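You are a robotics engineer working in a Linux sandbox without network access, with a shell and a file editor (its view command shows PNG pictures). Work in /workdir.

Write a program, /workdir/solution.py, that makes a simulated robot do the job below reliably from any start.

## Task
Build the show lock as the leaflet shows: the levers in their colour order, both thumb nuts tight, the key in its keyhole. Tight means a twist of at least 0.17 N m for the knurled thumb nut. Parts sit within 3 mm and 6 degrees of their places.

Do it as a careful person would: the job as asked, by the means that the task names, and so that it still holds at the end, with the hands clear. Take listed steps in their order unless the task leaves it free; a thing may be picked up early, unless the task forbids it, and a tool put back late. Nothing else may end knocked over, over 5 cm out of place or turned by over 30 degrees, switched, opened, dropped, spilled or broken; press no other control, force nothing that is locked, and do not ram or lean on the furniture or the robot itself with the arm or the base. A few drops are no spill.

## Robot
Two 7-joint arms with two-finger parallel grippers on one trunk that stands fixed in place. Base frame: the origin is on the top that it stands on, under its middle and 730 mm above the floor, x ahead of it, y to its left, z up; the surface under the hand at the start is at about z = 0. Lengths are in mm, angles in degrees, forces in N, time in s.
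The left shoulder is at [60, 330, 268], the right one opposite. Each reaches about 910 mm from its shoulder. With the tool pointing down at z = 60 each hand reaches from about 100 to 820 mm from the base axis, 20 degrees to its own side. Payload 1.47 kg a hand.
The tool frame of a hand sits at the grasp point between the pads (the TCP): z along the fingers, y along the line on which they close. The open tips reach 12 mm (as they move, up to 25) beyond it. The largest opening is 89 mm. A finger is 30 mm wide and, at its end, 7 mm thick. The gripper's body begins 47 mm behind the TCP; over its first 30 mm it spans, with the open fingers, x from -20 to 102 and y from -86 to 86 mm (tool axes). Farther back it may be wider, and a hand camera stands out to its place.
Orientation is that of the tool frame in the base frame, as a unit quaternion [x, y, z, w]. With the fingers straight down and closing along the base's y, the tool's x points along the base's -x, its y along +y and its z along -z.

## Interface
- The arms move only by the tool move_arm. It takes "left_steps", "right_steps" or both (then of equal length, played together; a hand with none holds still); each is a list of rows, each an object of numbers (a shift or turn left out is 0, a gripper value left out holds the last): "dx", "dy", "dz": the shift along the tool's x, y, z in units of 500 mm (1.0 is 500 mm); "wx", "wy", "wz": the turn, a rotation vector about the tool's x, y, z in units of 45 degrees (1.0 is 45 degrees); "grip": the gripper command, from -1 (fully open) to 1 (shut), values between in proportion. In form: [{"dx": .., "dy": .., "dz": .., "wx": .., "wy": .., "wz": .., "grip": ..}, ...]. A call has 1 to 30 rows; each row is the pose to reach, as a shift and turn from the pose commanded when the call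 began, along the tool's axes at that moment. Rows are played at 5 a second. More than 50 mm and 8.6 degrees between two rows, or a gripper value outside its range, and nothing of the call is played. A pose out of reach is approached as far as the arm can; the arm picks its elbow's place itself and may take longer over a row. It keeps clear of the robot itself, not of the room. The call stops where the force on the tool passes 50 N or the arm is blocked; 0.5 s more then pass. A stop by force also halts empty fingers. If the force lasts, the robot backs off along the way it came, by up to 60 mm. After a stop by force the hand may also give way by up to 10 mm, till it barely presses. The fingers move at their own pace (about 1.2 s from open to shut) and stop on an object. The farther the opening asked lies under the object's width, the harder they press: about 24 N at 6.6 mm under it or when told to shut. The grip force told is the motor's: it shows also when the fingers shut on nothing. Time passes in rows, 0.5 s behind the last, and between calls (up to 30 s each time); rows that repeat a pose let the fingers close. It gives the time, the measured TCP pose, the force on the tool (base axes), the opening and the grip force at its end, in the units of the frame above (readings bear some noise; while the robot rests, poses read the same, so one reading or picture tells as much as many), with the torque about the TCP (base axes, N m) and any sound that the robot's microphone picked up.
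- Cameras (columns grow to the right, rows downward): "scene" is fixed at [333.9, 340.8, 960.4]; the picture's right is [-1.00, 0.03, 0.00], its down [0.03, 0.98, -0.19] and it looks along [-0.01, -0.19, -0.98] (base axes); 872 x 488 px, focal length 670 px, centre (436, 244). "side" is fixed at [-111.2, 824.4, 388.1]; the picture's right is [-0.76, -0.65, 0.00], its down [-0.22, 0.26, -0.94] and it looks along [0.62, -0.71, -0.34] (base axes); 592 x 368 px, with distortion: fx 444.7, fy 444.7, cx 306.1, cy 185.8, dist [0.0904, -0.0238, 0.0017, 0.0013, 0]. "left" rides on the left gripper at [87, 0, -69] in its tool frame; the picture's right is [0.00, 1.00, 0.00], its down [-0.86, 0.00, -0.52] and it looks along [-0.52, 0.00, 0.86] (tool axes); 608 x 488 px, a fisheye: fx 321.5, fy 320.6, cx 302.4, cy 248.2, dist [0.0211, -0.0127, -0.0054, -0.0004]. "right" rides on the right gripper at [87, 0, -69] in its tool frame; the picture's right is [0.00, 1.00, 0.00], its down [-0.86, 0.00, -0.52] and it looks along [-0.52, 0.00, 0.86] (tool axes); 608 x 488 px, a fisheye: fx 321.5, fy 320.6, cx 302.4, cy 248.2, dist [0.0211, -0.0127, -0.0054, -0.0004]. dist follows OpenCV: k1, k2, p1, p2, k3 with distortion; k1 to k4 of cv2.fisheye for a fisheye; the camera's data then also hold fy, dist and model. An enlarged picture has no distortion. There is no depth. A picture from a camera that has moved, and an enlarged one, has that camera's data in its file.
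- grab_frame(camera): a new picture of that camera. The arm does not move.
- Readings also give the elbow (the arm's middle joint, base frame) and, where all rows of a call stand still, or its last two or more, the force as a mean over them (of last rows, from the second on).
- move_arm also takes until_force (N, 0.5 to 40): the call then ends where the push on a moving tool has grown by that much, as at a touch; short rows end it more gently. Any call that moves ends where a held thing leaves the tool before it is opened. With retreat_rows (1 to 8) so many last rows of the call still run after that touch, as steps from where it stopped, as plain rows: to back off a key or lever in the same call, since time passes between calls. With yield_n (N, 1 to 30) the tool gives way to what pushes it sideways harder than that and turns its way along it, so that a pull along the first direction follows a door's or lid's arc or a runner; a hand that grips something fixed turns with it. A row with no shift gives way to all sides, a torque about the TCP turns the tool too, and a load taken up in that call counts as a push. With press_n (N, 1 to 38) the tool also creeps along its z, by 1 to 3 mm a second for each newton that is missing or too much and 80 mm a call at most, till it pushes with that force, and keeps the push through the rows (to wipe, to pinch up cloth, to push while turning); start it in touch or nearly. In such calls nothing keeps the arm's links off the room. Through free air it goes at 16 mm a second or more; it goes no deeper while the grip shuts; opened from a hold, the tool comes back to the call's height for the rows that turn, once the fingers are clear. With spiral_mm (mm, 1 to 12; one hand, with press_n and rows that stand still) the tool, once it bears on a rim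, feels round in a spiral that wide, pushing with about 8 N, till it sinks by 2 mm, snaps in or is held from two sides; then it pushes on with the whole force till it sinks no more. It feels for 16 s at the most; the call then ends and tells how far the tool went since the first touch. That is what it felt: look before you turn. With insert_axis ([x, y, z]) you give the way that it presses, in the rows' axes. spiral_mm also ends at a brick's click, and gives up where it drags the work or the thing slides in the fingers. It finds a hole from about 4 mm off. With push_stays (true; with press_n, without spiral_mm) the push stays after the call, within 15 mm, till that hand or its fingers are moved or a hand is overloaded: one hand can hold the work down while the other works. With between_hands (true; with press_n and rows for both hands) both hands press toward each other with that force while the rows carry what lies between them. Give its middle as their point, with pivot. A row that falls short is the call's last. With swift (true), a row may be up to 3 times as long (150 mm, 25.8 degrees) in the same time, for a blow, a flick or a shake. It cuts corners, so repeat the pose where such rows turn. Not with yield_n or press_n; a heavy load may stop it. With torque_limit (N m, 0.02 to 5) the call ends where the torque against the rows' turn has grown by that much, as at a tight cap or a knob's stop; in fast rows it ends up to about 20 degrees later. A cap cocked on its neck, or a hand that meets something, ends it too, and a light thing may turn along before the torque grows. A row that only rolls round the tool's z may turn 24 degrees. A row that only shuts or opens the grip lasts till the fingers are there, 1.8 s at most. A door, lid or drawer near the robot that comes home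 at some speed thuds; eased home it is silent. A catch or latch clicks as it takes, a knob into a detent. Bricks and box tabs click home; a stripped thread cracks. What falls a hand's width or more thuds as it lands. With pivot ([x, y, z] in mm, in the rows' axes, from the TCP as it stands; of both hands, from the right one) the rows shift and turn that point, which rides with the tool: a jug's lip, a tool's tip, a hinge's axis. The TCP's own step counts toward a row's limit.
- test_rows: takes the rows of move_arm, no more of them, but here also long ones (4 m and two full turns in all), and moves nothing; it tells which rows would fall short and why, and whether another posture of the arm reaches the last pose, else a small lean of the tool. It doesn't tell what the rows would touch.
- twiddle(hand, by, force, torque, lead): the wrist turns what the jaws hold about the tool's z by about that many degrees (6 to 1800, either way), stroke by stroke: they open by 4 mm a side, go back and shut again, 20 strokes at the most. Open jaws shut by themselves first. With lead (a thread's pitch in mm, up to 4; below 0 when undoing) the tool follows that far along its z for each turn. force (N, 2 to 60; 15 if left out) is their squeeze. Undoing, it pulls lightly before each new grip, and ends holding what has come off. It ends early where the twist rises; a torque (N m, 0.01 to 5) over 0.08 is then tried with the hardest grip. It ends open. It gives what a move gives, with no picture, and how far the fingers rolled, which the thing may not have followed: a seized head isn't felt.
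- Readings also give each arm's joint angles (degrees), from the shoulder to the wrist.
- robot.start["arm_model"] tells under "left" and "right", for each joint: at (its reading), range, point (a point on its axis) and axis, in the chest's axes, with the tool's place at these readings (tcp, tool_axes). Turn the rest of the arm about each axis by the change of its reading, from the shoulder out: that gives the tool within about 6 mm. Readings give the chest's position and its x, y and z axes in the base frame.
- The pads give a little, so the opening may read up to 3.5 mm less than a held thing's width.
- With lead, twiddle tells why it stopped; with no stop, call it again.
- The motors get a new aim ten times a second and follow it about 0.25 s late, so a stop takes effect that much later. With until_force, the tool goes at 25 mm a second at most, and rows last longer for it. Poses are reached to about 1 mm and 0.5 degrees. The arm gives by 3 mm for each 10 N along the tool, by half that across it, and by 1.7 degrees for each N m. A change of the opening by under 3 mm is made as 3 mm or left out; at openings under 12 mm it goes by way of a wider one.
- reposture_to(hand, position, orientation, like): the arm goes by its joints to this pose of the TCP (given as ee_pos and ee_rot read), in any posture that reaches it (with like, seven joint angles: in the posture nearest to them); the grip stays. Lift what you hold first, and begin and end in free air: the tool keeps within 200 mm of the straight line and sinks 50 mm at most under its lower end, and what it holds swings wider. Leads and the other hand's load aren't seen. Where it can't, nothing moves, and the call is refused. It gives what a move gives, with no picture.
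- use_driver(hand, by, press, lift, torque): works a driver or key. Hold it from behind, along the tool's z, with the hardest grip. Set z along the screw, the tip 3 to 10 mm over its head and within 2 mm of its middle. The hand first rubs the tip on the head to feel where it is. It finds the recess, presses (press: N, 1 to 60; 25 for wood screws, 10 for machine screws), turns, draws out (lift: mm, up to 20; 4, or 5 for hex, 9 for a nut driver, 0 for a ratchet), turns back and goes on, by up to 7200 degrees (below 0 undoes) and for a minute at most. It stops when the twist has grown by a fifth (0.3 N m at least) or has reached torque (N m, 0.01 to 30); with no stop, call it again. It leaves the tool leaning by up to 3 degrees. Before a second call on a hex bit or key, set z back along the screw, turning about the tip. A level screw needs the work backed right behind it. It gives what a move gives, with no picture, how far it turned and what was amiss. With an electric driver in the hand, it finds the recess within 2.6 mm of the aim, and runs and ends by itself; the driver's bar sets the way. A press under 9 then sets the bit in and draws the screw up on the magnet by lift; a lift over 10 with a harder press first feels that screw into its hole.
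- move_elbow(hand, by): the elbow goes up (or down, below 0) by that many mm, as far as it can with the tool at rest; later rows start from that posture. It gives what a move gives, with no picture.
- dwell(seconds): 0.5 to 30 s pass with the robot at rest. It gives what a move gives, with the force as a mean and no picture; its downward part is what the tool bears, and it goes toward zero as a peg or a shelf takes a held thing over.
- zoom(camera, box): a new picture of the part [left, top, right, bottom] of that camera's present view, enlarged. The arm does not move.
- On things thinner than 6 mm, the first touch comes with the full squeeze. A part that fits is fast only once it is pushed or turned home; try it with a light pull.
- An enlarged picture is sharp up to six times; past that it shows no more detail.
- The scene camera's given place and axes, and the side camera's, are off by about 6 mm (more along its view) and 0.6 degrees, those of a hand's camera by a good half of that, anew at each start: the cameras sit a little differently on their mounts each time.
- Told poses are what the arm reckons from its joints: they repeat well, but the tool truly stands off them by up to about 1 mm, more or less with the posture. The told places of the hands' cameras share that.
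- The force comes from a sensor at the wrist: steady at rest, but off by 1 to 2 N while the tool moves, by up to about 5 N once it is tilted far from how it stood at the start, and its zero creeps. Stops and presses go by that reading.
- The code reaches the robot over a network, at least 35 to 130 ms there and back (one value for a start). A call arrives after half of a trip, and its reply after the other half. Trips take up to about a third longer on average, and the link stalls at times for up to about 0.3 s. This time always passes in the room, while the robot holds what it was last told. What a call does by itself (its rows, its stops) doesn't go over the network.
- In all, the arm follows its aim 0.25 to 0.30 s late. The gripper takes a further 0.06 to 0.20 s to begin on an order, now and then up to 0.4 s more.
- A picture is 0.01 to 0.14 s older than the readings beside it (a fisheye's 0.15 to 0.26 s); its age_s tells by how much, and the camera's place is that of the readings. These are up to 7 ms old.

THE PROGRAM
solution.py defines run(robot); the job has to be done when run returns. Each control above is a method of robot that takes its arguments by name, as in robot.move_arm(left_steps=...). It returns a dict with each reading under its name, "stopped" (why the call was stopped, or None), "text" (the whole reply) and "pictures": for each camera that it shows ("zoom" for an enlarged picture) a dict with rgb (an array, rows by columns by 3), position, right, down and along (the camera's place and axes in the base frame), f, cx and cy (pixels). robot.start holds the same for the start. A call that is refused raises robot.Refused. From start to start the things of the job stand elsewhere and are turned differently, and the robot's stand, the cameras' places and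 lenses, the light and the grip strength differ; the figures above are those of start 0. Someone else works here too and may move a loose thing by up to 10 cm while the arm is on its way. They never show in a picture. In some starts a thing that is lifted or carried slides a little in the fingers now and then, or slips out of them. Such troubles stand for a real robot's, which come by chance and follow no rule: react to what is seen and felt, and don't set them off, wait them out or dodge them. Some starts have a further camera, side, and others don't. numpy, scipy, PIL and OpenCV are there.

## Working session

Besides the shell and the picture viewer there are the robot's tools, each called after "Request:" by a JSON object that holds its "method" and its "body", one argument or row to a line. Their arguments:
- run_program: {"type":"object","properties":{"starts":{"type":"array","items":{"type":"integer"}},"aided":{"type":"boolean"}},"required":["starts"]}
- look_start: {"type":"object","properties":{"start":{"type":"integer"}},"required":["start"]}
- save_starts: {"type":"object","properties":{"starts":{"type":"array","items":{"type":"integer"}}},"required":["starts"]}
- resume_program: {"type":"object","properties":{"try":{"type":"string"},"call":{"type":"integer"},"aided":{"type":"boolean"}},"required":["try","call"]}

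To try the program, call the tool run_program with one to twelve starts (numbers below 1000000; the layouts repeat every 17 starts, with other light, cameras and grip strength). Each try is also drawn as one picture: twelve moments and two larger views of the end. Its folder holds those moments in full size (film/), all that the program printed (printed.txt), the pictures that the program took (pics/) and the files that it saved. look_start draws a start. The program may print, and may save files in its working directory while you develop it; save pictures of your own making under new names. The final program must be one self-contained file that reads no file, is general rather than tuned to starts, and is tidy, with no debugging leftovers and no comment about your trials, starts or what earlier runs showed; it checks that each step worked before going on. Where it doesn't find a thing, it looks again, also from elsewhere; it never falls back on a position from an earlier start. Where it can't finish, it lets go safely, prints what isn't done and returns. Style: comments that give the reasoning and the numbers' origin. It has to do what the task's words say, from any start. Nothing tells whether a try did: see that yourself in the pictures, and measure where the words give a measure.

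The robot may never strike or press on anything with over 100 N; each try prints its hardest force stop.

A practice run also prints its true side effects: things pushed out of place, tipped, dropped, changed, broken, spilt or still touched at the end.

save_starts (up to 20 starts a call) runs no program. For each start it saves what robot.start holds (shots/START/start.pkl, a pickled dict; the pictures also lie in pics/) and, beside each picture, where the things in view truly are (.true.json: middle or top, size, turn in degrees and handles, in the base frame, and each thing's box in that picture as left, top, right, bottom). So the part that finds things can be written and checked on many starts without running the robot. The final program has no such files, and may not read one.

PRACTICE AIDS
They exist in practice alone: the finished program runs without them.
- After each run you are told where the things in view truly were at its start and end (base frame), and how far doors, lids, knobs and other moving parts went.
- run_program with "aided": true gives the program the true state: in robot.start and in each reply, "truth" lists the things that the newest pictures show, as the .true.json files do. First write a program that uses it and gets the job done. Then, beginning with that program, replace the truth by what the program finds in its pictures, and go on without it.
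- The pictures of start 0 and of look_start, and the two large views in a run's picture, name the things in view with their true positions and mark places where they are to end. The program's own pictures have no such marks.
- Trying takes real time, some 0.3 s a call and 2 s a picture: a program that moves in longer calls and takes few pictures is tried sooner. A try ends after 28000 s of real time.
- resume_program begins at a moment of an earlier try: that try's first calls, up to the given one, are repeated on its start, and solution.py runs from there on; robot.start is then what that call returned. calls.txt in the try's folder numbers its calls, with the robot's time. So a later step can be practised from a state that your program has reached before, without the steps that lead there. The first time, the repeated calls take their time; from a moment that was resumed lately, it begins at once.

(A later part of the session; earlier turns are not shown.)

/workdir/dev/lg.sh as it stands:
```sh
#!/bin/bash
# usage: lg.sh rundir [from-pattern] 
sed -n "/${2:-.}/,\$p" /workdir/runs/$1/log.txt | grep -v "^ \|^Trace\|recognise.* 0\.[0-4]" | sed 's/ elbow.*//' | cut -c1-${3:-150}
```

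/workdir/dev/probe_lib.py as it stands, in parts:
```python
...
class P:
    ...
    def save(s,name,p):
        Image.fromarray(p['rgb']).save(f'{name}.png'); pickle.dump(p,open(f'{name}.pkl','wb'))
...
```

```bash
cd /workdir; dev/lg.sh 014_start14 "=== latch" 190 | head -95
```

```text
[152s c97] plan === latch bar (226.1,334.7,-0.3 y-33.6 l0.2) right cost 5.3 pick [ 73. 672.  28.  74.   0.  -0.   0.] place [ 54. 544.  51.  35.]
[165s c100] travel right [ 73. 672. 143.  74.] J [ 69.  46.   6.  64.  -5.  70. -72.]
[166s c102]   fit LATCH 0.94 (226.7,334.0,-0.4 y-33.6 l0.2)
[171s c104] feel left 0.64 off [-0.19  0.13  0.64  0.14  0.25 -0.12] F [-0.2, 0.2, -0.3]
[172s c105] settle [-0.05  0.02 -0.46 -0.07 -0.05  0.24]
[174s c107]   fit LATCH 0.93 (226.4,334.0,-0.6 y-33.3 l0.3)
[174s c107] look_at_held latch bar change [ 0.25 -0.17  0.26 -0.28  0.01 -0.26] gap 14.1
[181s c109] travel right [ 54. 543. 145.  35.] J [ 58.  19.  -5. 107.   2.  55. -37.]
[182s c111]   fit LATCH 0.68 (381.0,152.4,116.8 y-90.5 l0.2)
[182s c111]   fit LATCH 0.87 (380.9,154.8,121.0 y-90.6 l3.6)
[182s c111] look_at_held latch bar change [ 0.87  0.17 -1.52 -0.04  3.7  -0.09] gap 14.1
[182s c112]   fit CASE 0.96 (348.9,191.1,-0.3 y-90.8 l0.2)
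[186s c114] feel left -0.36 off [ 0.16 -0.1  -0.36 -0.03 -0.05 -0.15] F [-0.5, 0.5, -0.8]
[187s c116]   fit LATCH 0.87 (381.7,152.8,48.5 y-90.8 l1.7)
[187s c116] look_at_held latch bar change [ 0.88  0.12 -0.68 -0.06 -1.6  -0.13] gap 14.1
[187s c117]   fit CASE 0.99 (349.2,190.9,-0.1 y-90.9 l0.0)
[189s c118] settle [ 0.01 -0.08  0.09 -0.19 -0.08  0.18]
[192s c119] feel left 2.02 off [-0.36 -0.77  2.05  0.08 -0.57  0.  ] F [-0.7, -0.4, 2.7]
[194s c120]    move_arm {'until_force': 4} | stopped in row 3 (right hand): TOUCH line, as far along as the tool got [381.3, 107.7, 50.8] F [-0.3, 0.5, 0.9] M [-0.06, -0.07, -0.01] gap 14.1
[194s c120] feel left 1.93 off [ 0.06  0.32  1.92  0.08  0.08 -0.16] F [-0.3, 0.5, 0.9]
[197s c123]   fit LATCH 0.85 (382.0,153.4,50.9 y-90.6 l1.5)
[197s c123] look_at_held latch bar change [-0.12 -0.2  -0.04 -0.08  1.03 -0.34] gap 14.1
[197s c124]   fit CASE 0.95 (349.0,190.9,-0.1 y-90.9 l0.1)
[198s c125] settle [-0.22  0.   -0.29 -0.07 -0.21 -0.13]
[202s c126] feel left 2.32 off [-1.02 -0.36  2.38  0.16 -0.65  0.16] F [-0.9, -0.5, 2.7]
[203s c127]    move_arm {'until_force': 4} | stopped in row 3 (right hand): TOUCH line, as far along as the tool got [381.2, 108.7, 50.9] F [-0.5, -0.4, 0.9] M [-0.01, -0.08, -0.01] gap 14.1
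[203s c127] feel left 2.04 off [ 0.08 -0.09  2.04  0.08  0.08 -0.16] F [-0.5, -0.4, 0.9]
[206s c130]   fit LATCH 0.85 (381.8,154.4,51.2 y-91.0 l1.7)
[206s c130] look_at_held latch bar change [ 0.01  0.02  0.13 -0.01  0.83  0.09] gap 14.1
[206s c131]   fit CASE 0.96 (349.1,191.1,-0.2 y-90.9 l0.1)
[208s c132] settle [ 0.07  0.08 -0.32  0.2   0.04 -0.15]
[211s c133] feel left 2.24 off [-0.89 -0.86  2.31 -0.   -0.65  0.16] F [-0.9, 0.2, 2.4]
[212s c134]    move_arm {'until_force': 4} | stopped in row 3 (right hand): TOUCH line, as far along as the tool got [381.6, 109.2, 51.1] F [-0.8, -0.4, 0.4] M [0.06, -0.09, 0.0] gap 14.1
[212s c134] feel left 2.26 off [ 0.32  0.    2.24  0.08 -0.08 -0.08] F [-0.8, -0.4, 0.4]
[216s c137]   fit LATCH 0.84 (382.2,155.1,50.5 y-90.9 l1.7)
[216s c137] look_at_held latch bar change [-0.14  0.14 -0.32  0.03  1.05 -0.15] gap 14.1
[216s c138]   fit CASE 0.99 (349.1,191.0,-0.0 y-90.9 l0.1)
[217s c139] settle [ 0.3  -0.29  0.17  0.28 -0.3  -0.  ]
[221s c140]    move_arm {'until_force': 4} | stopped in row 15 (right hand): TOUCH line, as far along as the tool got [381.0, 106.4, 52.1] F [-0.5, 0.5, -0.9] M [-0.07, -0.07, 0.0] gap 14.1
[221s c140] feel left 3.42 off [ 0.16 -0.09  3.42 -0.   -0.16  0.  ] F [-0.5, 0.5, -0.9]
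[222s c141]    move_arm {'until_force': 4} | stopped in row 3 (right hand): TOUCH line, as far along as the tool got [381.4, 106.9, 51.2] F [-0.2, 0.4, 0.4] M [-0.05, -0.02, 0.0] gap 14.1
[222s c141] feel left 2.52 off [-0.33 -0.38  2.55 -0.   -0.32  0.  ] F [-0.2, 0.4, 0.4]
[223s c142]    move_arm {'until_force': 4} | stopped in row 3 (right hand): TOUCH line, as far along as the tool got [381.5, 107.0, 51.2] F [-0.6, -0.1, 0.7] M [-0.05, -0.02, 0.02] gap 14.1
[223s c142] feel left 2.52 off [ 0.08 -0.09  2.52  0.01  0.    0.16] F [-0.6, -0.1, 0.7]
[226s c145]   fit LATCH 0.86 (382.0,152.6,51.1 y-90.9 l1.7)
[226s c145] look_at_held latch bar change [ 0.1  -0.2  -0.23  0.03  0.88  0.02] gap 14.1
[226s c146]   fit CASE 0.99 (348.9,190.9,0.1 y-90.9 l0.1)
[228s c147] settle [ 0.03  0.45 -0.32  0.16 -0.15  0.05]
[231s c148]    move_arm {'until_force': 4} | stopped in row 15 (right hand): TOUCH line, as far along as the tool got [381.3, 107.6, 51.8] F [-0.3, 0.2, -0.6] M [-0.04, -0.05, -0.01] gap 14.
[231s c148] feel left 3.12 off [-0.02 -0.09  3.13  0.16 -0.49  0.08] F [-0.3, 0.2, -0.6]
[233s c149]    move_arm {'until_force': 4} | stopped in row 3 (right hand): TOUCH line, as far along as the tool got [381.7, 107.9, 51.3] F [-0.6, -0.1, 0.6] M [0.04, -0.03, 0.01] gap 14.1
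[233s c149] feel left 2.62 off [-0.08 -0.39  2.64  0.   -0.16  0.08] F [-0.6, -0.1, 0.6]
[234s c150]    move_arm {'until_force': 4} | stopped in row 3 (right hand): TOUCH line, as far along as the tool got [381.7, 108.0, 51.3] F [-0.8, -0.4, 0.9] M [0.0, -0.04, 0.02] gap 14.1
[234s c150] feel left 2.62 off [ 0.13  0.01  2.62  0.   -0.    0.  ] F [-0.8, -0.4, 0.9]
[237s c153]   fit LATCH 0.84 (382.4,153.7,51.2 y-90.8 l1.7)
[237s c153] look_at_held latch bar change [ 0.33 -0.13 -0.57  0.02  0.95  0.01] gap 14.1
[237s c154]   fit CASE 0.99 (348.9,191.0,0.0 y-90.9 l0.1)
[239s c155] settle [-0.09  0.24 -0.02  0.3  -0.24  0.21]
[242s c156]    move_arm {'until_force': 4} | stopped in row 15 (right hand): TOUCH line, as far along as the tool got [379.7, 107.4, 51.2] F [0.2, 0.2, 0.6] M [-0.01, -0.05, -0.07] gap 14.1
[242s c156] feel left 3.22 off [ 0.03 -0.29  3.23  0.07 -0.57 -0.17] F [0.2, 0.2, 0.6]
[244s c157]    move_arm {'until_force': 4} | stopped in row 3 (right hand): TOUCH line, as far along as the tool got [379.8, 107.6, 51.2] F [-0.1, -0.3, 0.9] M [0.04, -0.03, -0.01] gap 14.1
[244s c157] feel left 3.22 off [ 0.13 -0.09  3.22 -0.    0.   -0.  ] F [-0.1, -0.3, 0.9]
[246s c158] install TROUBLE the latch bar does not go in
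[250s c161] free_place (239.8,59.5,2.9 y-119.4 l3.2)(240.0,60.0,0.0 y-119.4 l0.0)
[253s c162] travel right [ 66. 397. 145.  -5.] J [ 64.   0.   1. 130.   1.  60.   4.]
[259s c164]    move_arm {'until_force': 4.0} | stopped in row 12 (right hand): TOUCH line, as far along as the tool got [218.6, 21.7, 31.7] F [-0.5, 0.4, -0.9] M [-0.06, -0.07, 0.01] gap 14.
[259s c164] feel left 2.64 off [-0.14 -0.03  2.69 -0.35 -0.92 -0.15] F [-0.5, 0.4, -0.9]
[263s c168] plan === latch bar (240.0,60.0,0.0 y-119.4 l0.0) right cost 0.2 pick [ 66. 387.  28.  -5.  -0.   0.   0.] place [ 54. 544.  51.  35.]
[267s c170] travel right [ 66. 387. 144.  -5.] J [ 66.  -9.   0. 142.  -0.  47.   6.]
[268s c172]   fit LATCH 0.78 (238.4,56.8,-0.2 y-120.2 l0.0)
[272s c174] feel left -0.27 off [ 0.49 -0.17 -0.27  0.07  0.33  0.21] F [-0.1, -0.3, -0.2]
[274s c175] settle [-0.05  0.49  0.43 -0.16 -0.2  -0.3 ]
[275s c176] install TROUBLE the fingers do not hold the latch bar as they should
[281s c181] plan === latch bar (238.4,56.8,-0.2 y-120.2 l0.0) right cost 8.2 pick [ 66. 383.  28.  -6.  -0.   0.   0.] place [ 54. 544.  51.  35.]
[285s c183] travel right [ 66. 384. 143.  -6.] J [ 67.  -9.  -1. 142.  -0.  48.   6.]
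[286s c185]   fit LATCH 0.04 (239.8,64.4,-0.2 y-116.5 l0.0)
[290s c187] travel right [ 65. 426. 199. -45.] J [ 57. -15.  14. 142. -18.  41.  63.]
[291s c190]   recognise latch bar [260.  20.  12.] 0.54 (259.3,21.5,0.0 y70.9 l0.1)
[297s c193] travel right [ 65. 426. 199.  45.] J [ 87. -16. -26. 142.  12.  40. -58.]
[307s c198] travel right [  65.  426.  199. -130.] J [ 51.   5.  22. 115. -16.  76. 144.]
[308s c201]   recognise latch bar [251.  -4.  12.] 0.87 (251.2,-0.8,-0.1 y-109.8 l0.0)
[308s c201] find latch bar (251.2,-0.8,-0.1 y-109.8 l0.0)
[308s c203] plan === latch bar (251.2,-0.8,-0.1 y-109.8 l0.0) right cost 2.2 pick [ 59. 339.  28.  12.   0.  -0.   0.] place [ 54. 544.  51.  35.]
[318s c206] travel right [ 59. 339. 143.  12.] J [ 68. -19.  -9. 150.  -4.  48.  -8.]
[319s c208]   fit LATCH 0.69 (251.3,-0.3,-0.3 y-109.8 l0.0)
[324s c210] feel left -0.52 off [-0.12 -0.16 -0.52  0.09  0.09 -0.19] F [0.1, 0.3, 0.0]
[326s c212] settle [-0.09 -0.38  0.38  0.09  0.09 -0.19]
[328s c214]   fit LATCH 0.78 (251.7,-0.9,-0.8 y-109.6 l0.4)
[328s c214] look_at_held latch bar change [-0.26  0.51  0.28 -0.31 -0.31 -0.12] gap 14.1
[335s c216] travel right [ 54. 544. 145.  35.] J [ 64.  19. -11. 107.   5.  54. -39.]
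[336s c218]   fit LATCH 0.64 (380.6,152.8,115.8 y-90.5 l0.4)
[336s c218]   fit LATCH 0.88 (380.5,156.6,120.6 y-90.6 l2.6)
[336s c218] look_at_held latch bar change [ 2.87 -0.13 -2.94  0.01  2.61 -0.08] gap 14.1
[336s c219]   fit CASE 0.96 (348.9,191.2,-0.6 y-90.8 l0.2)
[340s c221] feel left 0.13 off [ 0.17 -0.69  0.18 -0.28  0.27 -0.23] F [-0.3, 0.4, -0.9]
```

```bash
cd /workdir; cat dev/mont.py; cat > dev/om.py <<'EOF'
# usage: om.py RUN size cols call1 call2 ... -> /tmp/k.png (overlays by call number)
import sys,glob; from PIL import Image
run,size,cols=sys.argv[1],int(sys.argv[2]),int(sys.argv[3])
fs=[sorted(glob.glob(f'/workdir/runs/{run}/o{int(c):04d}_*.jpg'))[-1] for c in sys.argv[4:]]
W=Image.new('RGB',(size*cols,size*((len(fs)+cols-1)//cols)))
for i,f in enumerate(fs):
    im=Image.open(f); im=im.resize((size,int(size*im.height/im.width)),Image.LANCZOS); W.paste(im,(size*(i%cols),size*(i//cols)))
W.save('/tmp/k.png')
EOF
python3 dev/om.py 014_start14 600 3 107 111 116 172 185 218; dev/lg.sh 014_start14 "c221" 190 | grep "look_at_held\|TROUBLE\|===" | head -50
```

```text
import sys
from PIL import Image
def mont(files,cols,out='/workdir/m.png',scale=1):
    ims=[Image.open(f).convert('RGB') if isinstance(f,str) else (Image.fromarray(f) if not isinstance(f,Image.Image) else f) for f in files]
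    if scale!=1: ims=[i.resize((int(i.width*scale),int(i.height*scale)),Image.LANCZOS) for i in ims]
    w=max(i.width for i in ims);h=max(i.height for i in ims)
    W=Image.new('RGB',(w*cols,h*((len(ims)+cols-1)//cols)))
    for k,i in enumerate(ims): W.paste(i,((k%cols)*w,(k//cols)*h))
    W.save(out)
if __name__=='__main__':
    mont(sys.argv[2:],int(sys.argv[1]))
[341s c223] look_at_held latch bar change [ 0.18  0.03 -0.6   0.07  0.23  0.03] gap 14.1
[352s c231] look_at_held latch bar change [ 0.07 -0.11 -0.64  0.05  1.19 -0.22] gap 14.1
[362s c238] look_at_held latch bar change [-0.32  0.16 -0.01  0.04  1.07  0.13] gap 14.1
[371s c245] look_at_held latch bar change [-0.44  0.07  0.54  0.03  1.45 -0.1 ] gap 14.1
[382s c253] look_at_held latch bar change [-0.34 -0.2  -0.31  0.05  1.43 -0.01] gap 14.1
[393s c261] look_at_held latch bar change [-0.08  0.19  0.29  0.06  0.84  0.09] gap 14.1
[404s c268] install TROUBLE the latch bar does not go in
[420s c278] plan === latch bar (240.0,60.0,0.0 y-119.5 l0.0) right cost 8.2 pick [ 66. 387.  28.  -5.  -0.   0.   0.] place [ 54. 544.  51.  35.]
[433s c287] look_at_held latch bar change [-0.48 -0.   -0.25  0.2   2.36  0.43] gap 14.1
[441s c291] look_at_held latch bar change [-0.78  0.39  1.15 -0.11  0.41 -0.57] gap 14.1
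[446s c296] look_at_held latch bar change [ 3.83 -0.51 -3.92 -0.08 -0.55  0.08] gap 14.1
[459s c305] look_at_held latch bar change [-0.12  0.02  0.2  -0.02  1.52 -0.28] gap 14.1
[470s c313] look_at_held latch bar change [ 0.38  0.18 -0.41  0.03  1.24  0.1 ] gap 14.1
[481s c321] look_at_held latch bar change [-0.75  0.12  0.17  0.06  1.73 -0.02] gap 14.1
[496s c332] look_at_held latch bar change [-0.61 -0.04  0.36  0.06  0.96 -0.12] gap 14.1
[506s c340] look_at_held latch bar change [ 0.13 -0.37 -0.07  0.04  0.96  0.06] gap 14.1
[506s c340] install TROUBLE the latch bar has slid too far in the fingers
[524s c350] plan === latch bar (240.0,40.0,0.0 y-119.5 l0.0) right cost 8.2 pick [ 64. 369.  28.  -4.  -0.  -0.  -0.] place [ 54. 544.  51.  35.]
[538s c361] look_at_held latch bar change [ 0.06 -0.31  0.35 -0.31 -0.32  0.17] gap 14.1
[546s c365] look_at_held latch bar change [ 0.12  0.16  0.01 -0.03  0.36 -0.22] gap 14.1
[551s c370] look_at_held latch bar change [ 2.96 -0.35 -3.25  0.01  2.05 -0.01] gap 14.1
[563s c378] look_at_held latch bar change [ 0.07 -0.14 -0.09  0.01  1.69 -0.28] gap 14.1
[573s c385] look_at_held latch bar change [-0.4  -0.13  0.08  0.01  1.29 -0.1 ] gap 14.1
[582s c392] look_at_held latch bar change [-0.23  0.53  0.18  0.04  1.25  0.02] gap 14.1
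[595s c402] look_at_held latch bar change [-0.29 -0.06  0.21  0.05  0.98 -0.04] gap 14.1
[606s c410] look_at_held latch bar change [-0.29 -0.11  0.01  0.06  1.2  -0.13] gap 14.1
[606s c410] install TROUBLE the latch bar has slid too far in the fingers
[623s c420] plan === latch bar (240.0,60.0,0.0 y-119.3 l0.0) right cost 8.2 pick [ 66. 387.  28.  -5.  -0.   0.  -0.] place [ 54. 544.  51.  35.]
[636s c430] look_at_held latch bar change [-3.09  0.53  3.9  -0.   -2.55 -0.23] gap 14.1
[645s c434] look_at_held latch bar change [-0.87 -0.1   0.84 -0.11  2.36  0.01] gap 14.1
[645s c434] install TROUBLE the latch bar has slid too far in the fingers
[661s c444] plan === latch bar (240.0,60.0,0.0 y-120.0 l0.0) right cost 8.2 pick [ 66. 387.  28.  -6.  -0.  -0.   0.] place [ 54. 544.  51.  35.]
[673s c453] look_at_held latch bar change [ 0.87 -0.27 -1.59 -0.04  3.27  0.26] gap 14.1
[681s c457] look_at_held latch bar change [-0.1   0.3  -0.05  0.08  0.52 -0.19] gap 14.1
[686s c462] look_at_held latch bar change [ 0.09  0.23  0.11  0.01 -0.01 -0.12] gap 14.1
[700s c473] look_at_held latch bar change [ 0.46  0.07  0.17 -0.01 -0.19 -0.59] gap 14.1
[710s c481] look_at_held latch bar change [-0.05  0.17 -0.3   0.04  1.04  0.12] gap 14.1
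[721s c489] look_at_held latch bar change [-0.09 -0.03 -0.49 -0.01  0.94 -0.16] gap 14.1
[734s c499] look_at_held latch bar change [ 0.11  0.03  0.18  0.01  1.27 -0.  ] gap 14.1
[747s c509] look_at_held latch bar change [ 0.49  0.08 -0.62  0.01  0.96 -0.08] gap 14.1
[758s c516] install TROUBLE the latch bar does not go in
[774s c526] plan === latch bar (240.0,60.0,0.0 y-119.4 l0.0) right cost 8.2 pick [ 66. 387.  28.  -5.  -0.  -0.  -0.] place [ 54. 544.  51.  35.]
[787s c535] look_at_held latch bar change [-0.45 -0.05  0.36 -0.29 -0.05 -0.32] gap 14.1
[795s c539] look_at_held latch bar change [ 0.58  0.25 -1.05 -0.02  3.83 -0.22] gap 14.1
[800s c544] look_at_held latch bar change [-0.   -0.55 -0.13 -0.09  0.21 -0.09] gap 14.1
[811s c552] look_at_held latch bar change [ 0.11 -0.27 -0.31 -0.11  0.38 -0.43] gap 14.1
[820s c559] look_at_held latch bar change [-0.01  0.1  -0.19 -0.03  0.69  0.1 ] gap 14.1
[832s c568] look_at_held latch bar change [ 0.03  0.24 -0.08  0.02  0.58 -0.07] gap 14.1
[842s c575] look_at_held latch bar change [ 0.12 -0.17 -0.02 -0.01  0.3   0.  ] gap 14.1
[852s c583] look_at_held latch bar change [-0.    0.05 -0.55  0.02  0.81 -0.02] gap 14.1
```

View /tmp/k.png

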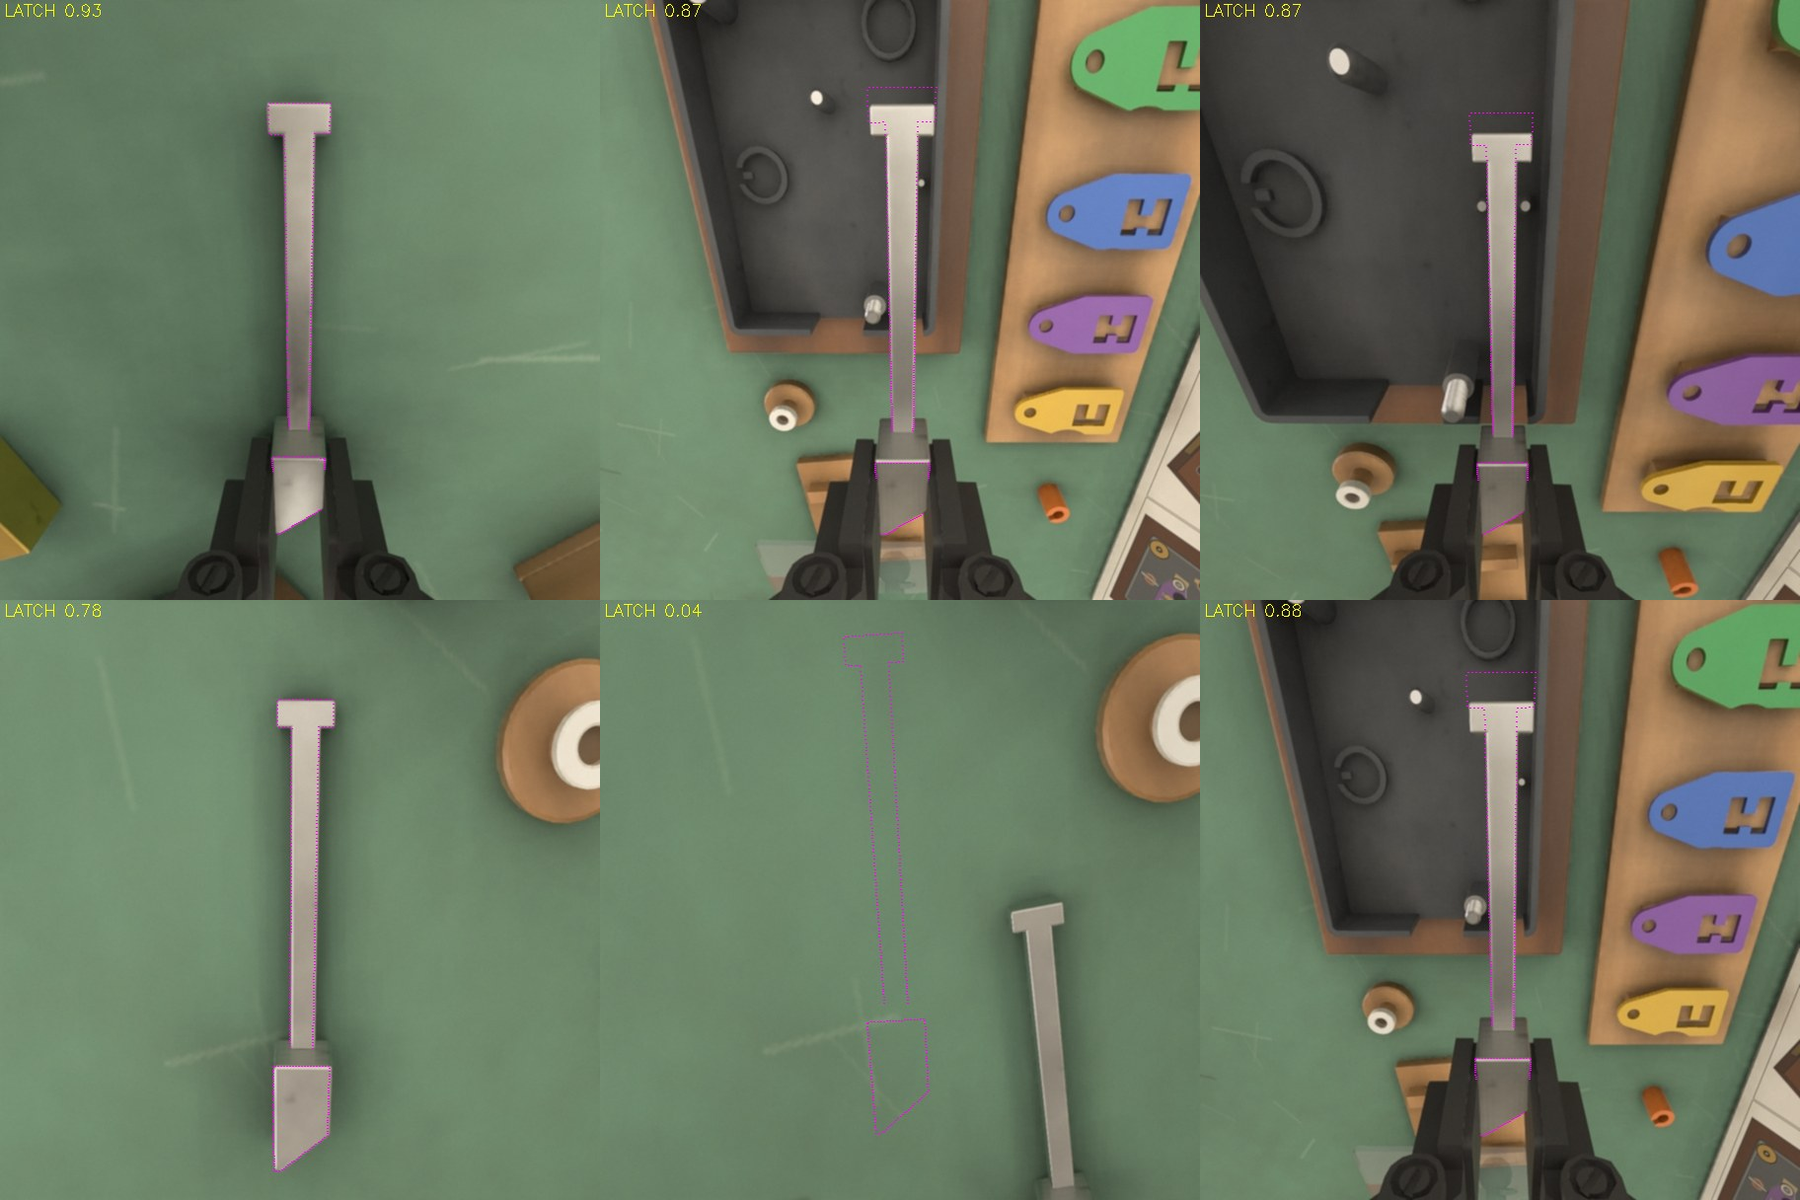

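```bash
cd /workdir
dev/lg.sh 014_start8 "=== latch" 200 | grep -v "test:" | grep "look_at_held\|TROUBLE\|===\|>>>\|calibrate\|find " | head -70; echo; dev/lg.sh 014_start8 "=== nut" 230 | head -24
```

```text
[123s c79] plan === latch bar (275.6,339.0,-0.1 y-52.6 l0.2) left cost 1.1 pick [ -6. 243.  29. 133.  -0.  -0.  -0.] place [-48. 374.  51. 138.]
[140s c87] install TROUBLE the fingers do not hold the latch bar as they should
[146s c92] plan === latch bar (276.1,338.8,-0.1 y-52.5 l0.2) left cost 9.1 pick [ -6. 244.  28. 133.  -0.  -0.  -0.] place [-48. 374.  51. 138.]
[176s c114] find latch bar (218.7,339.0,0.1 y-66.5 l0.1)
[213s c136] calibrate TROUBLE the right camera could not be calibrated on the case
[261s c163] calibrate right fix [-0.7   0.71 -5.84  0.31 -0.1   0.11] case (275.4,131.2,-0.1 y-90.1 l0.1)
[261s c165] plan === latch bar (218.7,339.0,0.1 y-66.5 l0.1) right cost 0.6 pick [ 74. 654.  29.  39.  -0.  -0.  -0.] place [ 57. 454.  51.  33.]
[286s c178] look_at_held latch bar change [ 0.06 -0.01  0.2  -0.07  0.12 -0.33] gap 13.9
[295s c182] look_at_held latch bar change [-0.97 -0.33  0.33 -0.05  3.03 -0.26] gap 13.9
[300s c187] look_at_held latch bar change [ 0.07  0.13  0.25 -0.05 -0.61  0.  ] gap 13.9
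[327s c203] inspect >>> latch bar [0.8 1.4] [ 0.7  0.3  0.2  0.2  0.2 -1.4]
[327s c205] plan === bolt (232.3,252.5,-0.7 y-1.1 l0.1) right cost 0.4 pick [ 70. 618.  31.  19.  -0.   0.   0.] place [ 62. 457.  54. -62.]
[341s c214] look_at_held bolt change [-0.31 -0.41 -0.04  0.29 -0.57  0.52] gap 38.0
[351s c218] look_at_held bolt change [ 0.08  0.27 -0.32 -0.08 -0.74  0.05] gap 38.0
[356s c223] look_at_held bolt change [ 0.11 -0.18  0.    0.04  0.11 -0.05] gap 38.0
[365s c230] inspect >>> bolt [0.9 0.4] [-0.7  0.3 -0.5 -0.3 -0.1  0.1]
[365s c232] plan === sleeve (127.2,118.7,-0.2 y13.5 l0.1) right cost 0.4 pick [ 82. 456.  38.  22.   0.   0.  -0.] place [ 67. 498.  61. -67.]
[381s c241] look_at_held sleeve change [-0.4  -0.56  0.06  0.   -0.01  0.3 ] gap 14.8
[392s c245] look_at_held sleeve change [-0.37  0.49 -1.02 -0.22  1.   -1.98] gap 14.8
[396s c250] look_at_held sleeve change [-0.06  0.02  0.03  0.06  0.08  1.03] gap 14.8
[404s c257] look_at_held sleeve change [-0.24  0.12  0.61 -0.02  0.43  0.86] gap 14.8
[414s c266] inspect >>> sleeve [0.5 1.3] [-0.4 -0.2 -0.   0.1 -0.2 -1.3]
[414s c268] plan === follower (141.8,2.8,0.0 y141.6 l0.0) right cost 0.2 pick [ 76. 343.  51.  25.   0.  -0.   0.] place [ 64. 560.  73. -15.]
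[434s c281] look_at_held follower change [ 0.43 -0.04  0.02 -0.33 -0.32  0.44] gap 13.9
[442s c285] look_at_held follower change [ 0.07  0.09 -0.21 -0.03 -0.33  0.1 ] gap 13.9
[447s c290] look_at_held follower change [ 0.03 -0.05  0.12 -0.01 -0.08 -0.58] gap 13.9
[455s c298] look_at_held follower change [-0.01 -0.1   0.06 -0.08 -0.16 -0.83] gap 13.9
[462s c305] look_at_held follower change [ 0.04 -0.1  -0.17 -0.09 -0.32 -1.25] gap 13.9
[471s c313] look_at_held follower change [ 0.22  0.14  0.06 -0.02 -0.39 -0.41] gap 13.9
[479s c321] look_at_held follower change [ 3.67 -0.1  -1.71  0.06 -7.97 -2.32] gap 13.6
[479s c321] install TROUBLE the follower has slid too far in the fingers
[498s c331] plan === follower (280.0,260.0,0.0 y120.0 l0.0) right cost 0.1 pick [ 70. 630.  51.  10.   0.  -0.   0.] place [ 64. 560.  73. -15.]
[512s c341] look_at_held follower change [ 0.48 -0.43 -0.05 -0.32  0.19  0.13] gap 13.9
[519s c345] look_at_held follower change [ 0.02  0.46 -0.14 -0.14 -0.05  0.06] gap 13.9
[524s c350] look_at_held follower change [ 0.25 -0.68  0.   -0.39 -1.02  0.02] gap 13.9
[529s c356] look_at_held follower change [ 0.02 -0.29  0.07 -0.13 -0.01 -1.01] gap 13.9
[536s c363] look_at_held follower change [-0.23 -0.34 -0.41  0.03  0.63 -0.66] gap 13.9
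[545s c371] look_at_held follower change [ 0.52  0.06  0.07 -0.13 -1.58  0.05] gap 13.9
[552s c378] look_at_held follower change [-1.14  0.01 -0.26  0.02  3.71 -1.45] gap 13.9
[560s c386] look_at_held follower change [ 0.06 -0.08  0.16  0.01 -0.09 -0.09] gap 13.9
[566s c391] install TROUBLE the follower does not go in
[583s c401] plan === follower (280.0,260.0,0.0 y120.0 l0.0) right cost 0.1 pick [ 70. 630.  51.  10.   0.  -0.   0.] place [ 64. 560.  72. -15.]
[594s c410] look_at_held follower change [-0.41 -0.26 -0.08 -0.21  0.25  0.34] gap 13.9
[602s c414] look_at_held follower change [ 0.02  0.    0.1   0.01  0.07 -0.1 ] gap 13.9
[606s c419] look_at_held follower change [ 0.31 -0.33 -0.03 -0.45 -0.7   0.07] gap 13.9
[613s c426] look_at_held follower change [ 0.17 -0.29 -0.13 -0.31 -0.24 -0.28] gap 13.9
[626s c437] look_at_held follower change [ 0.04  0.02 -0.01 -0.25  0.08 -0.47] gap 13.9
[633s c444] look_at_held follower change [ 0.27 -0.04 -0.35 -0.17 -0.67 -0.34] gap 13.9
[640s c451] look_at_held follower change [-0.51 -0.32 -0.08 -0.05  2.04 -1.  ] gap 13.9
[650s c460] look_at_held follower change [-0.59  0.17 -0.26  0.04  1.76 -0.89] gap 13.9
[656s c465] install TROUBLE the follower does not go in
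[672s c475] plan === follower (280.0,260.0,0.0 y120.0 l0.0) right cost 0.1 pick [ 70. 630.  51.  10.   0.  -0.   0.] place [ 64. 560.  72. -14.]
[686s c485] look_at_held follower change [ 0.28 -0.16  0.07 -0.17 -0.36  0.57] gap 13.9
[692s c489] look_at_held follower change [ 0.09  0.4  -0.37 -0.04 -0.27  0.12] gap 13.9
[697s c494] look_at_held follower change [ 0.09 -0.43  0.34 -0.    0.03 -0.66] gap 13.9
[704s c501] look_at_held follower change [ 0.13 -0.39  0.3  -0.13 -0.46 -1.05] gap 13.9
[714s c510] look_at_held follower change [ 0.23 -0.07  0.14 -0.02 -0.45 -0.19] gap 13.9
[721s c517] look_at_held follower change [ 0.33 -0.08 -0.08 -0.03 -0.9  -0.29] gap 13.9
[729s c524] look_at_held follower change [-0.92 -0.08  0.02 -0.02  3.21 -0.97] gap 13.9
[736s c531] look_at_held follower change [-0.3   0.12 -0.62  0.14  0.66 -1.11] gap 13.9
[742s c536] install TROUBLE the follower does not go in
[759s c546] plan === follower (280.0,260.0,0.0 y120.0 l0.0) right cost 0.1 pick [ 70. 630.  51.  10.   0.  -0.   0.] place [ 64. 560.  73. -15.]
[772s c556] look_at_held follower change [ 0.11 -0.82 -0.09 -0.57  0.07  0.36] gap 13.9
[779s c560] look_at_held follower change [ 0.03  0.22 -0.23 -0.38 -0.16 -0.1 ] gap 13.9
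[783s c565] look_at_held follower change [ 0.31 -0.68  0.56 -0.54 -0.57  0.04] gap 13.9
[789s c571] look_at_held follower change [ 0.28 -0.84  0.23 -0.36 -0.59 -0.46] gap 13.9
[796s c578] look_at_held follower change [ 0.05  0.27 -0.12  0.05  0.04 -0.28] gap 13.9
[804s c585] look_at_held follower change [ 0.1   0.39 -0.37  0.06 -0.21 -0.43] gap 13.9
[812s c593] look_at_held follower change [ 1.   -0.03 -0.69  0.16 -2.75 -3.42] gap 13.6
[823s c603] look_at_held follower change [-0.72 -0.02 -0.82  0.26  3.   -0.14] gap 13.6

[1204s c892] plan === nut (124.2,261.8,0.1 y0.8 l0.1) right cost 10.5 pick [ 83. 590.  29.  37.   0.  45.   0.] RELAY w23
[1212s c894] travel right [ 80. 551. 124.  39.] J [  38.   17.   38.  128.   75.   22. -115.]
[1213s c896]   fit NUT 0.97 (124.0,262.0,0.2 y0.8 l0.1)
[1218s c898] feel left 0.20 off [ 0.   -0.64  0.2  -0.15 -0.02  0.14] F [-0.1, -1.5, 1.0]
[1223s c902] settle [ 0.61 -0.2   0.17  0.19 -0.13 -0.17]
[1224s c904]   fit NUT 0.99 (123.5,261.8,0.3 y-0.2 l1.1)
[1224s c904] look_at_held nut change [ 0.2  -0.11 -0.01 -0.01 -0.01  1.45] gap 23.5
[1225s c906]   test: right hand would fall short: row 1, 2, 3, 4, 5, 6, 7, 8, 9, 10, 11, 12, 13, 14, 15, 16, 17, 18, 19, 20, 21, 22
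[1225s c907]   test: right hand would fall short: row 1, 2, 3, 4, 5, 6, 7, 8, 9, 10, 11, 12, 13, 14, 15, 16, 17, 18, 19, 20, 21, 22
[1225s c908]   test: right hand would fall short: row 1, 2, 3, 4, 5, 6, 7, 8, 9, 10, 11, 12, 13, 14, 15, 16, 17, 18, 19, 20, 21, 22
[1225s c909]   test: right hand would fall short: row 1, 2, 3, 4, 5, 6, 7, 8, 9, 10, 11, 12, 13, 14, 15, 16, 17, 18, 19, 20, 21, 22
[1225s c910]   test: right hand would fall short: row 1, 2, 3, 4, 5, 6, 7, 8, 9, 10, 11 (row 1: the arm would meet the robot's body
[1225s c911]   test: right hand would fall short: row 1, 2, 3, 4, 5, 6, 7, 8, 9, 10, 11, 12, 13, 14, 15, 16, 17, 18, 19, 20, 21, 22
[1225s c912]   test: right hand would fall short: row 1, 2, 3, 4, 5, 6, 7, 8, 9, 10, 11, 12, 13, 14, 15, 16, 17, 18, 19, 20, 21, 22
[1225s c913]   test: right hand would fall short: row 1, 2, 3, 4, 5, 6, 7, 8, 9, 10, 11 (row 1: the arm would meet the robot's body
[1225s c914]   test: right hand would fall short: row 1, 2, 3, 4, 5, 6, 7, 8, 9, 10, 11, 12, 13, 14, 15, 16, 17, 18, 19, 20, 21, 22
[1225s c915]   test: right hand would fall short: row 1, 2, 3, 4, 5, 6, 7, 8, 9, 10, 11 (row 1: the arm would meet the robot's body
[1225s c916]   test: right hand would fall short: row 1, 2, 3, 4, 5, 6, 7, 8, 9, 10, 11, 12, 13, 14, 15, 16, 17, 18, 19, 20, 21, 22
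[1225s c917]   test: right hand would fall short: row 1, 2, 3, 4, 5, 6, 7, 8, 9, 10, 11 (row 1: the arm would meet the robot's body
[1225s c918]   test: right hand would fall short: row 1, 2, 3, 4, 5, 6, 7, 8, 9, 10, 11, 12, 13, 14, 15, 16, 17, 18, 19, 20, 21, 22
[1225s c919]   test: right hand would fall short: row 1, 2, 3, 4, 5, 6, 7, 8, 9, 10, 11, 12, 13, 14, 15, 16, 17, 18, 19, 20, 21, 22
[1225s c920]   test: right hand would fall short: row 1, 2, 3, 4, 5, 6, 7, 8, 9, 10, 11, 12, 13, 14, 15, 16, 17, 18, 19, 20 (row 1:
[1225s c921]   test: right hand would fall short: row 1, 2, 3, 4, 5, 6, 7, 8, 9, 10, 11, 12, 13, 14, 15, 16, 17, 18, 19, 20, 21, 22
[1225s c922]   test: right hand would fall short: row 1, 2, 3, 4, 5, 6, 7, 8, 9, 10, 11, 12, 13, 14, 15, 16, 17, 18, 19, 20, 21, 22
```

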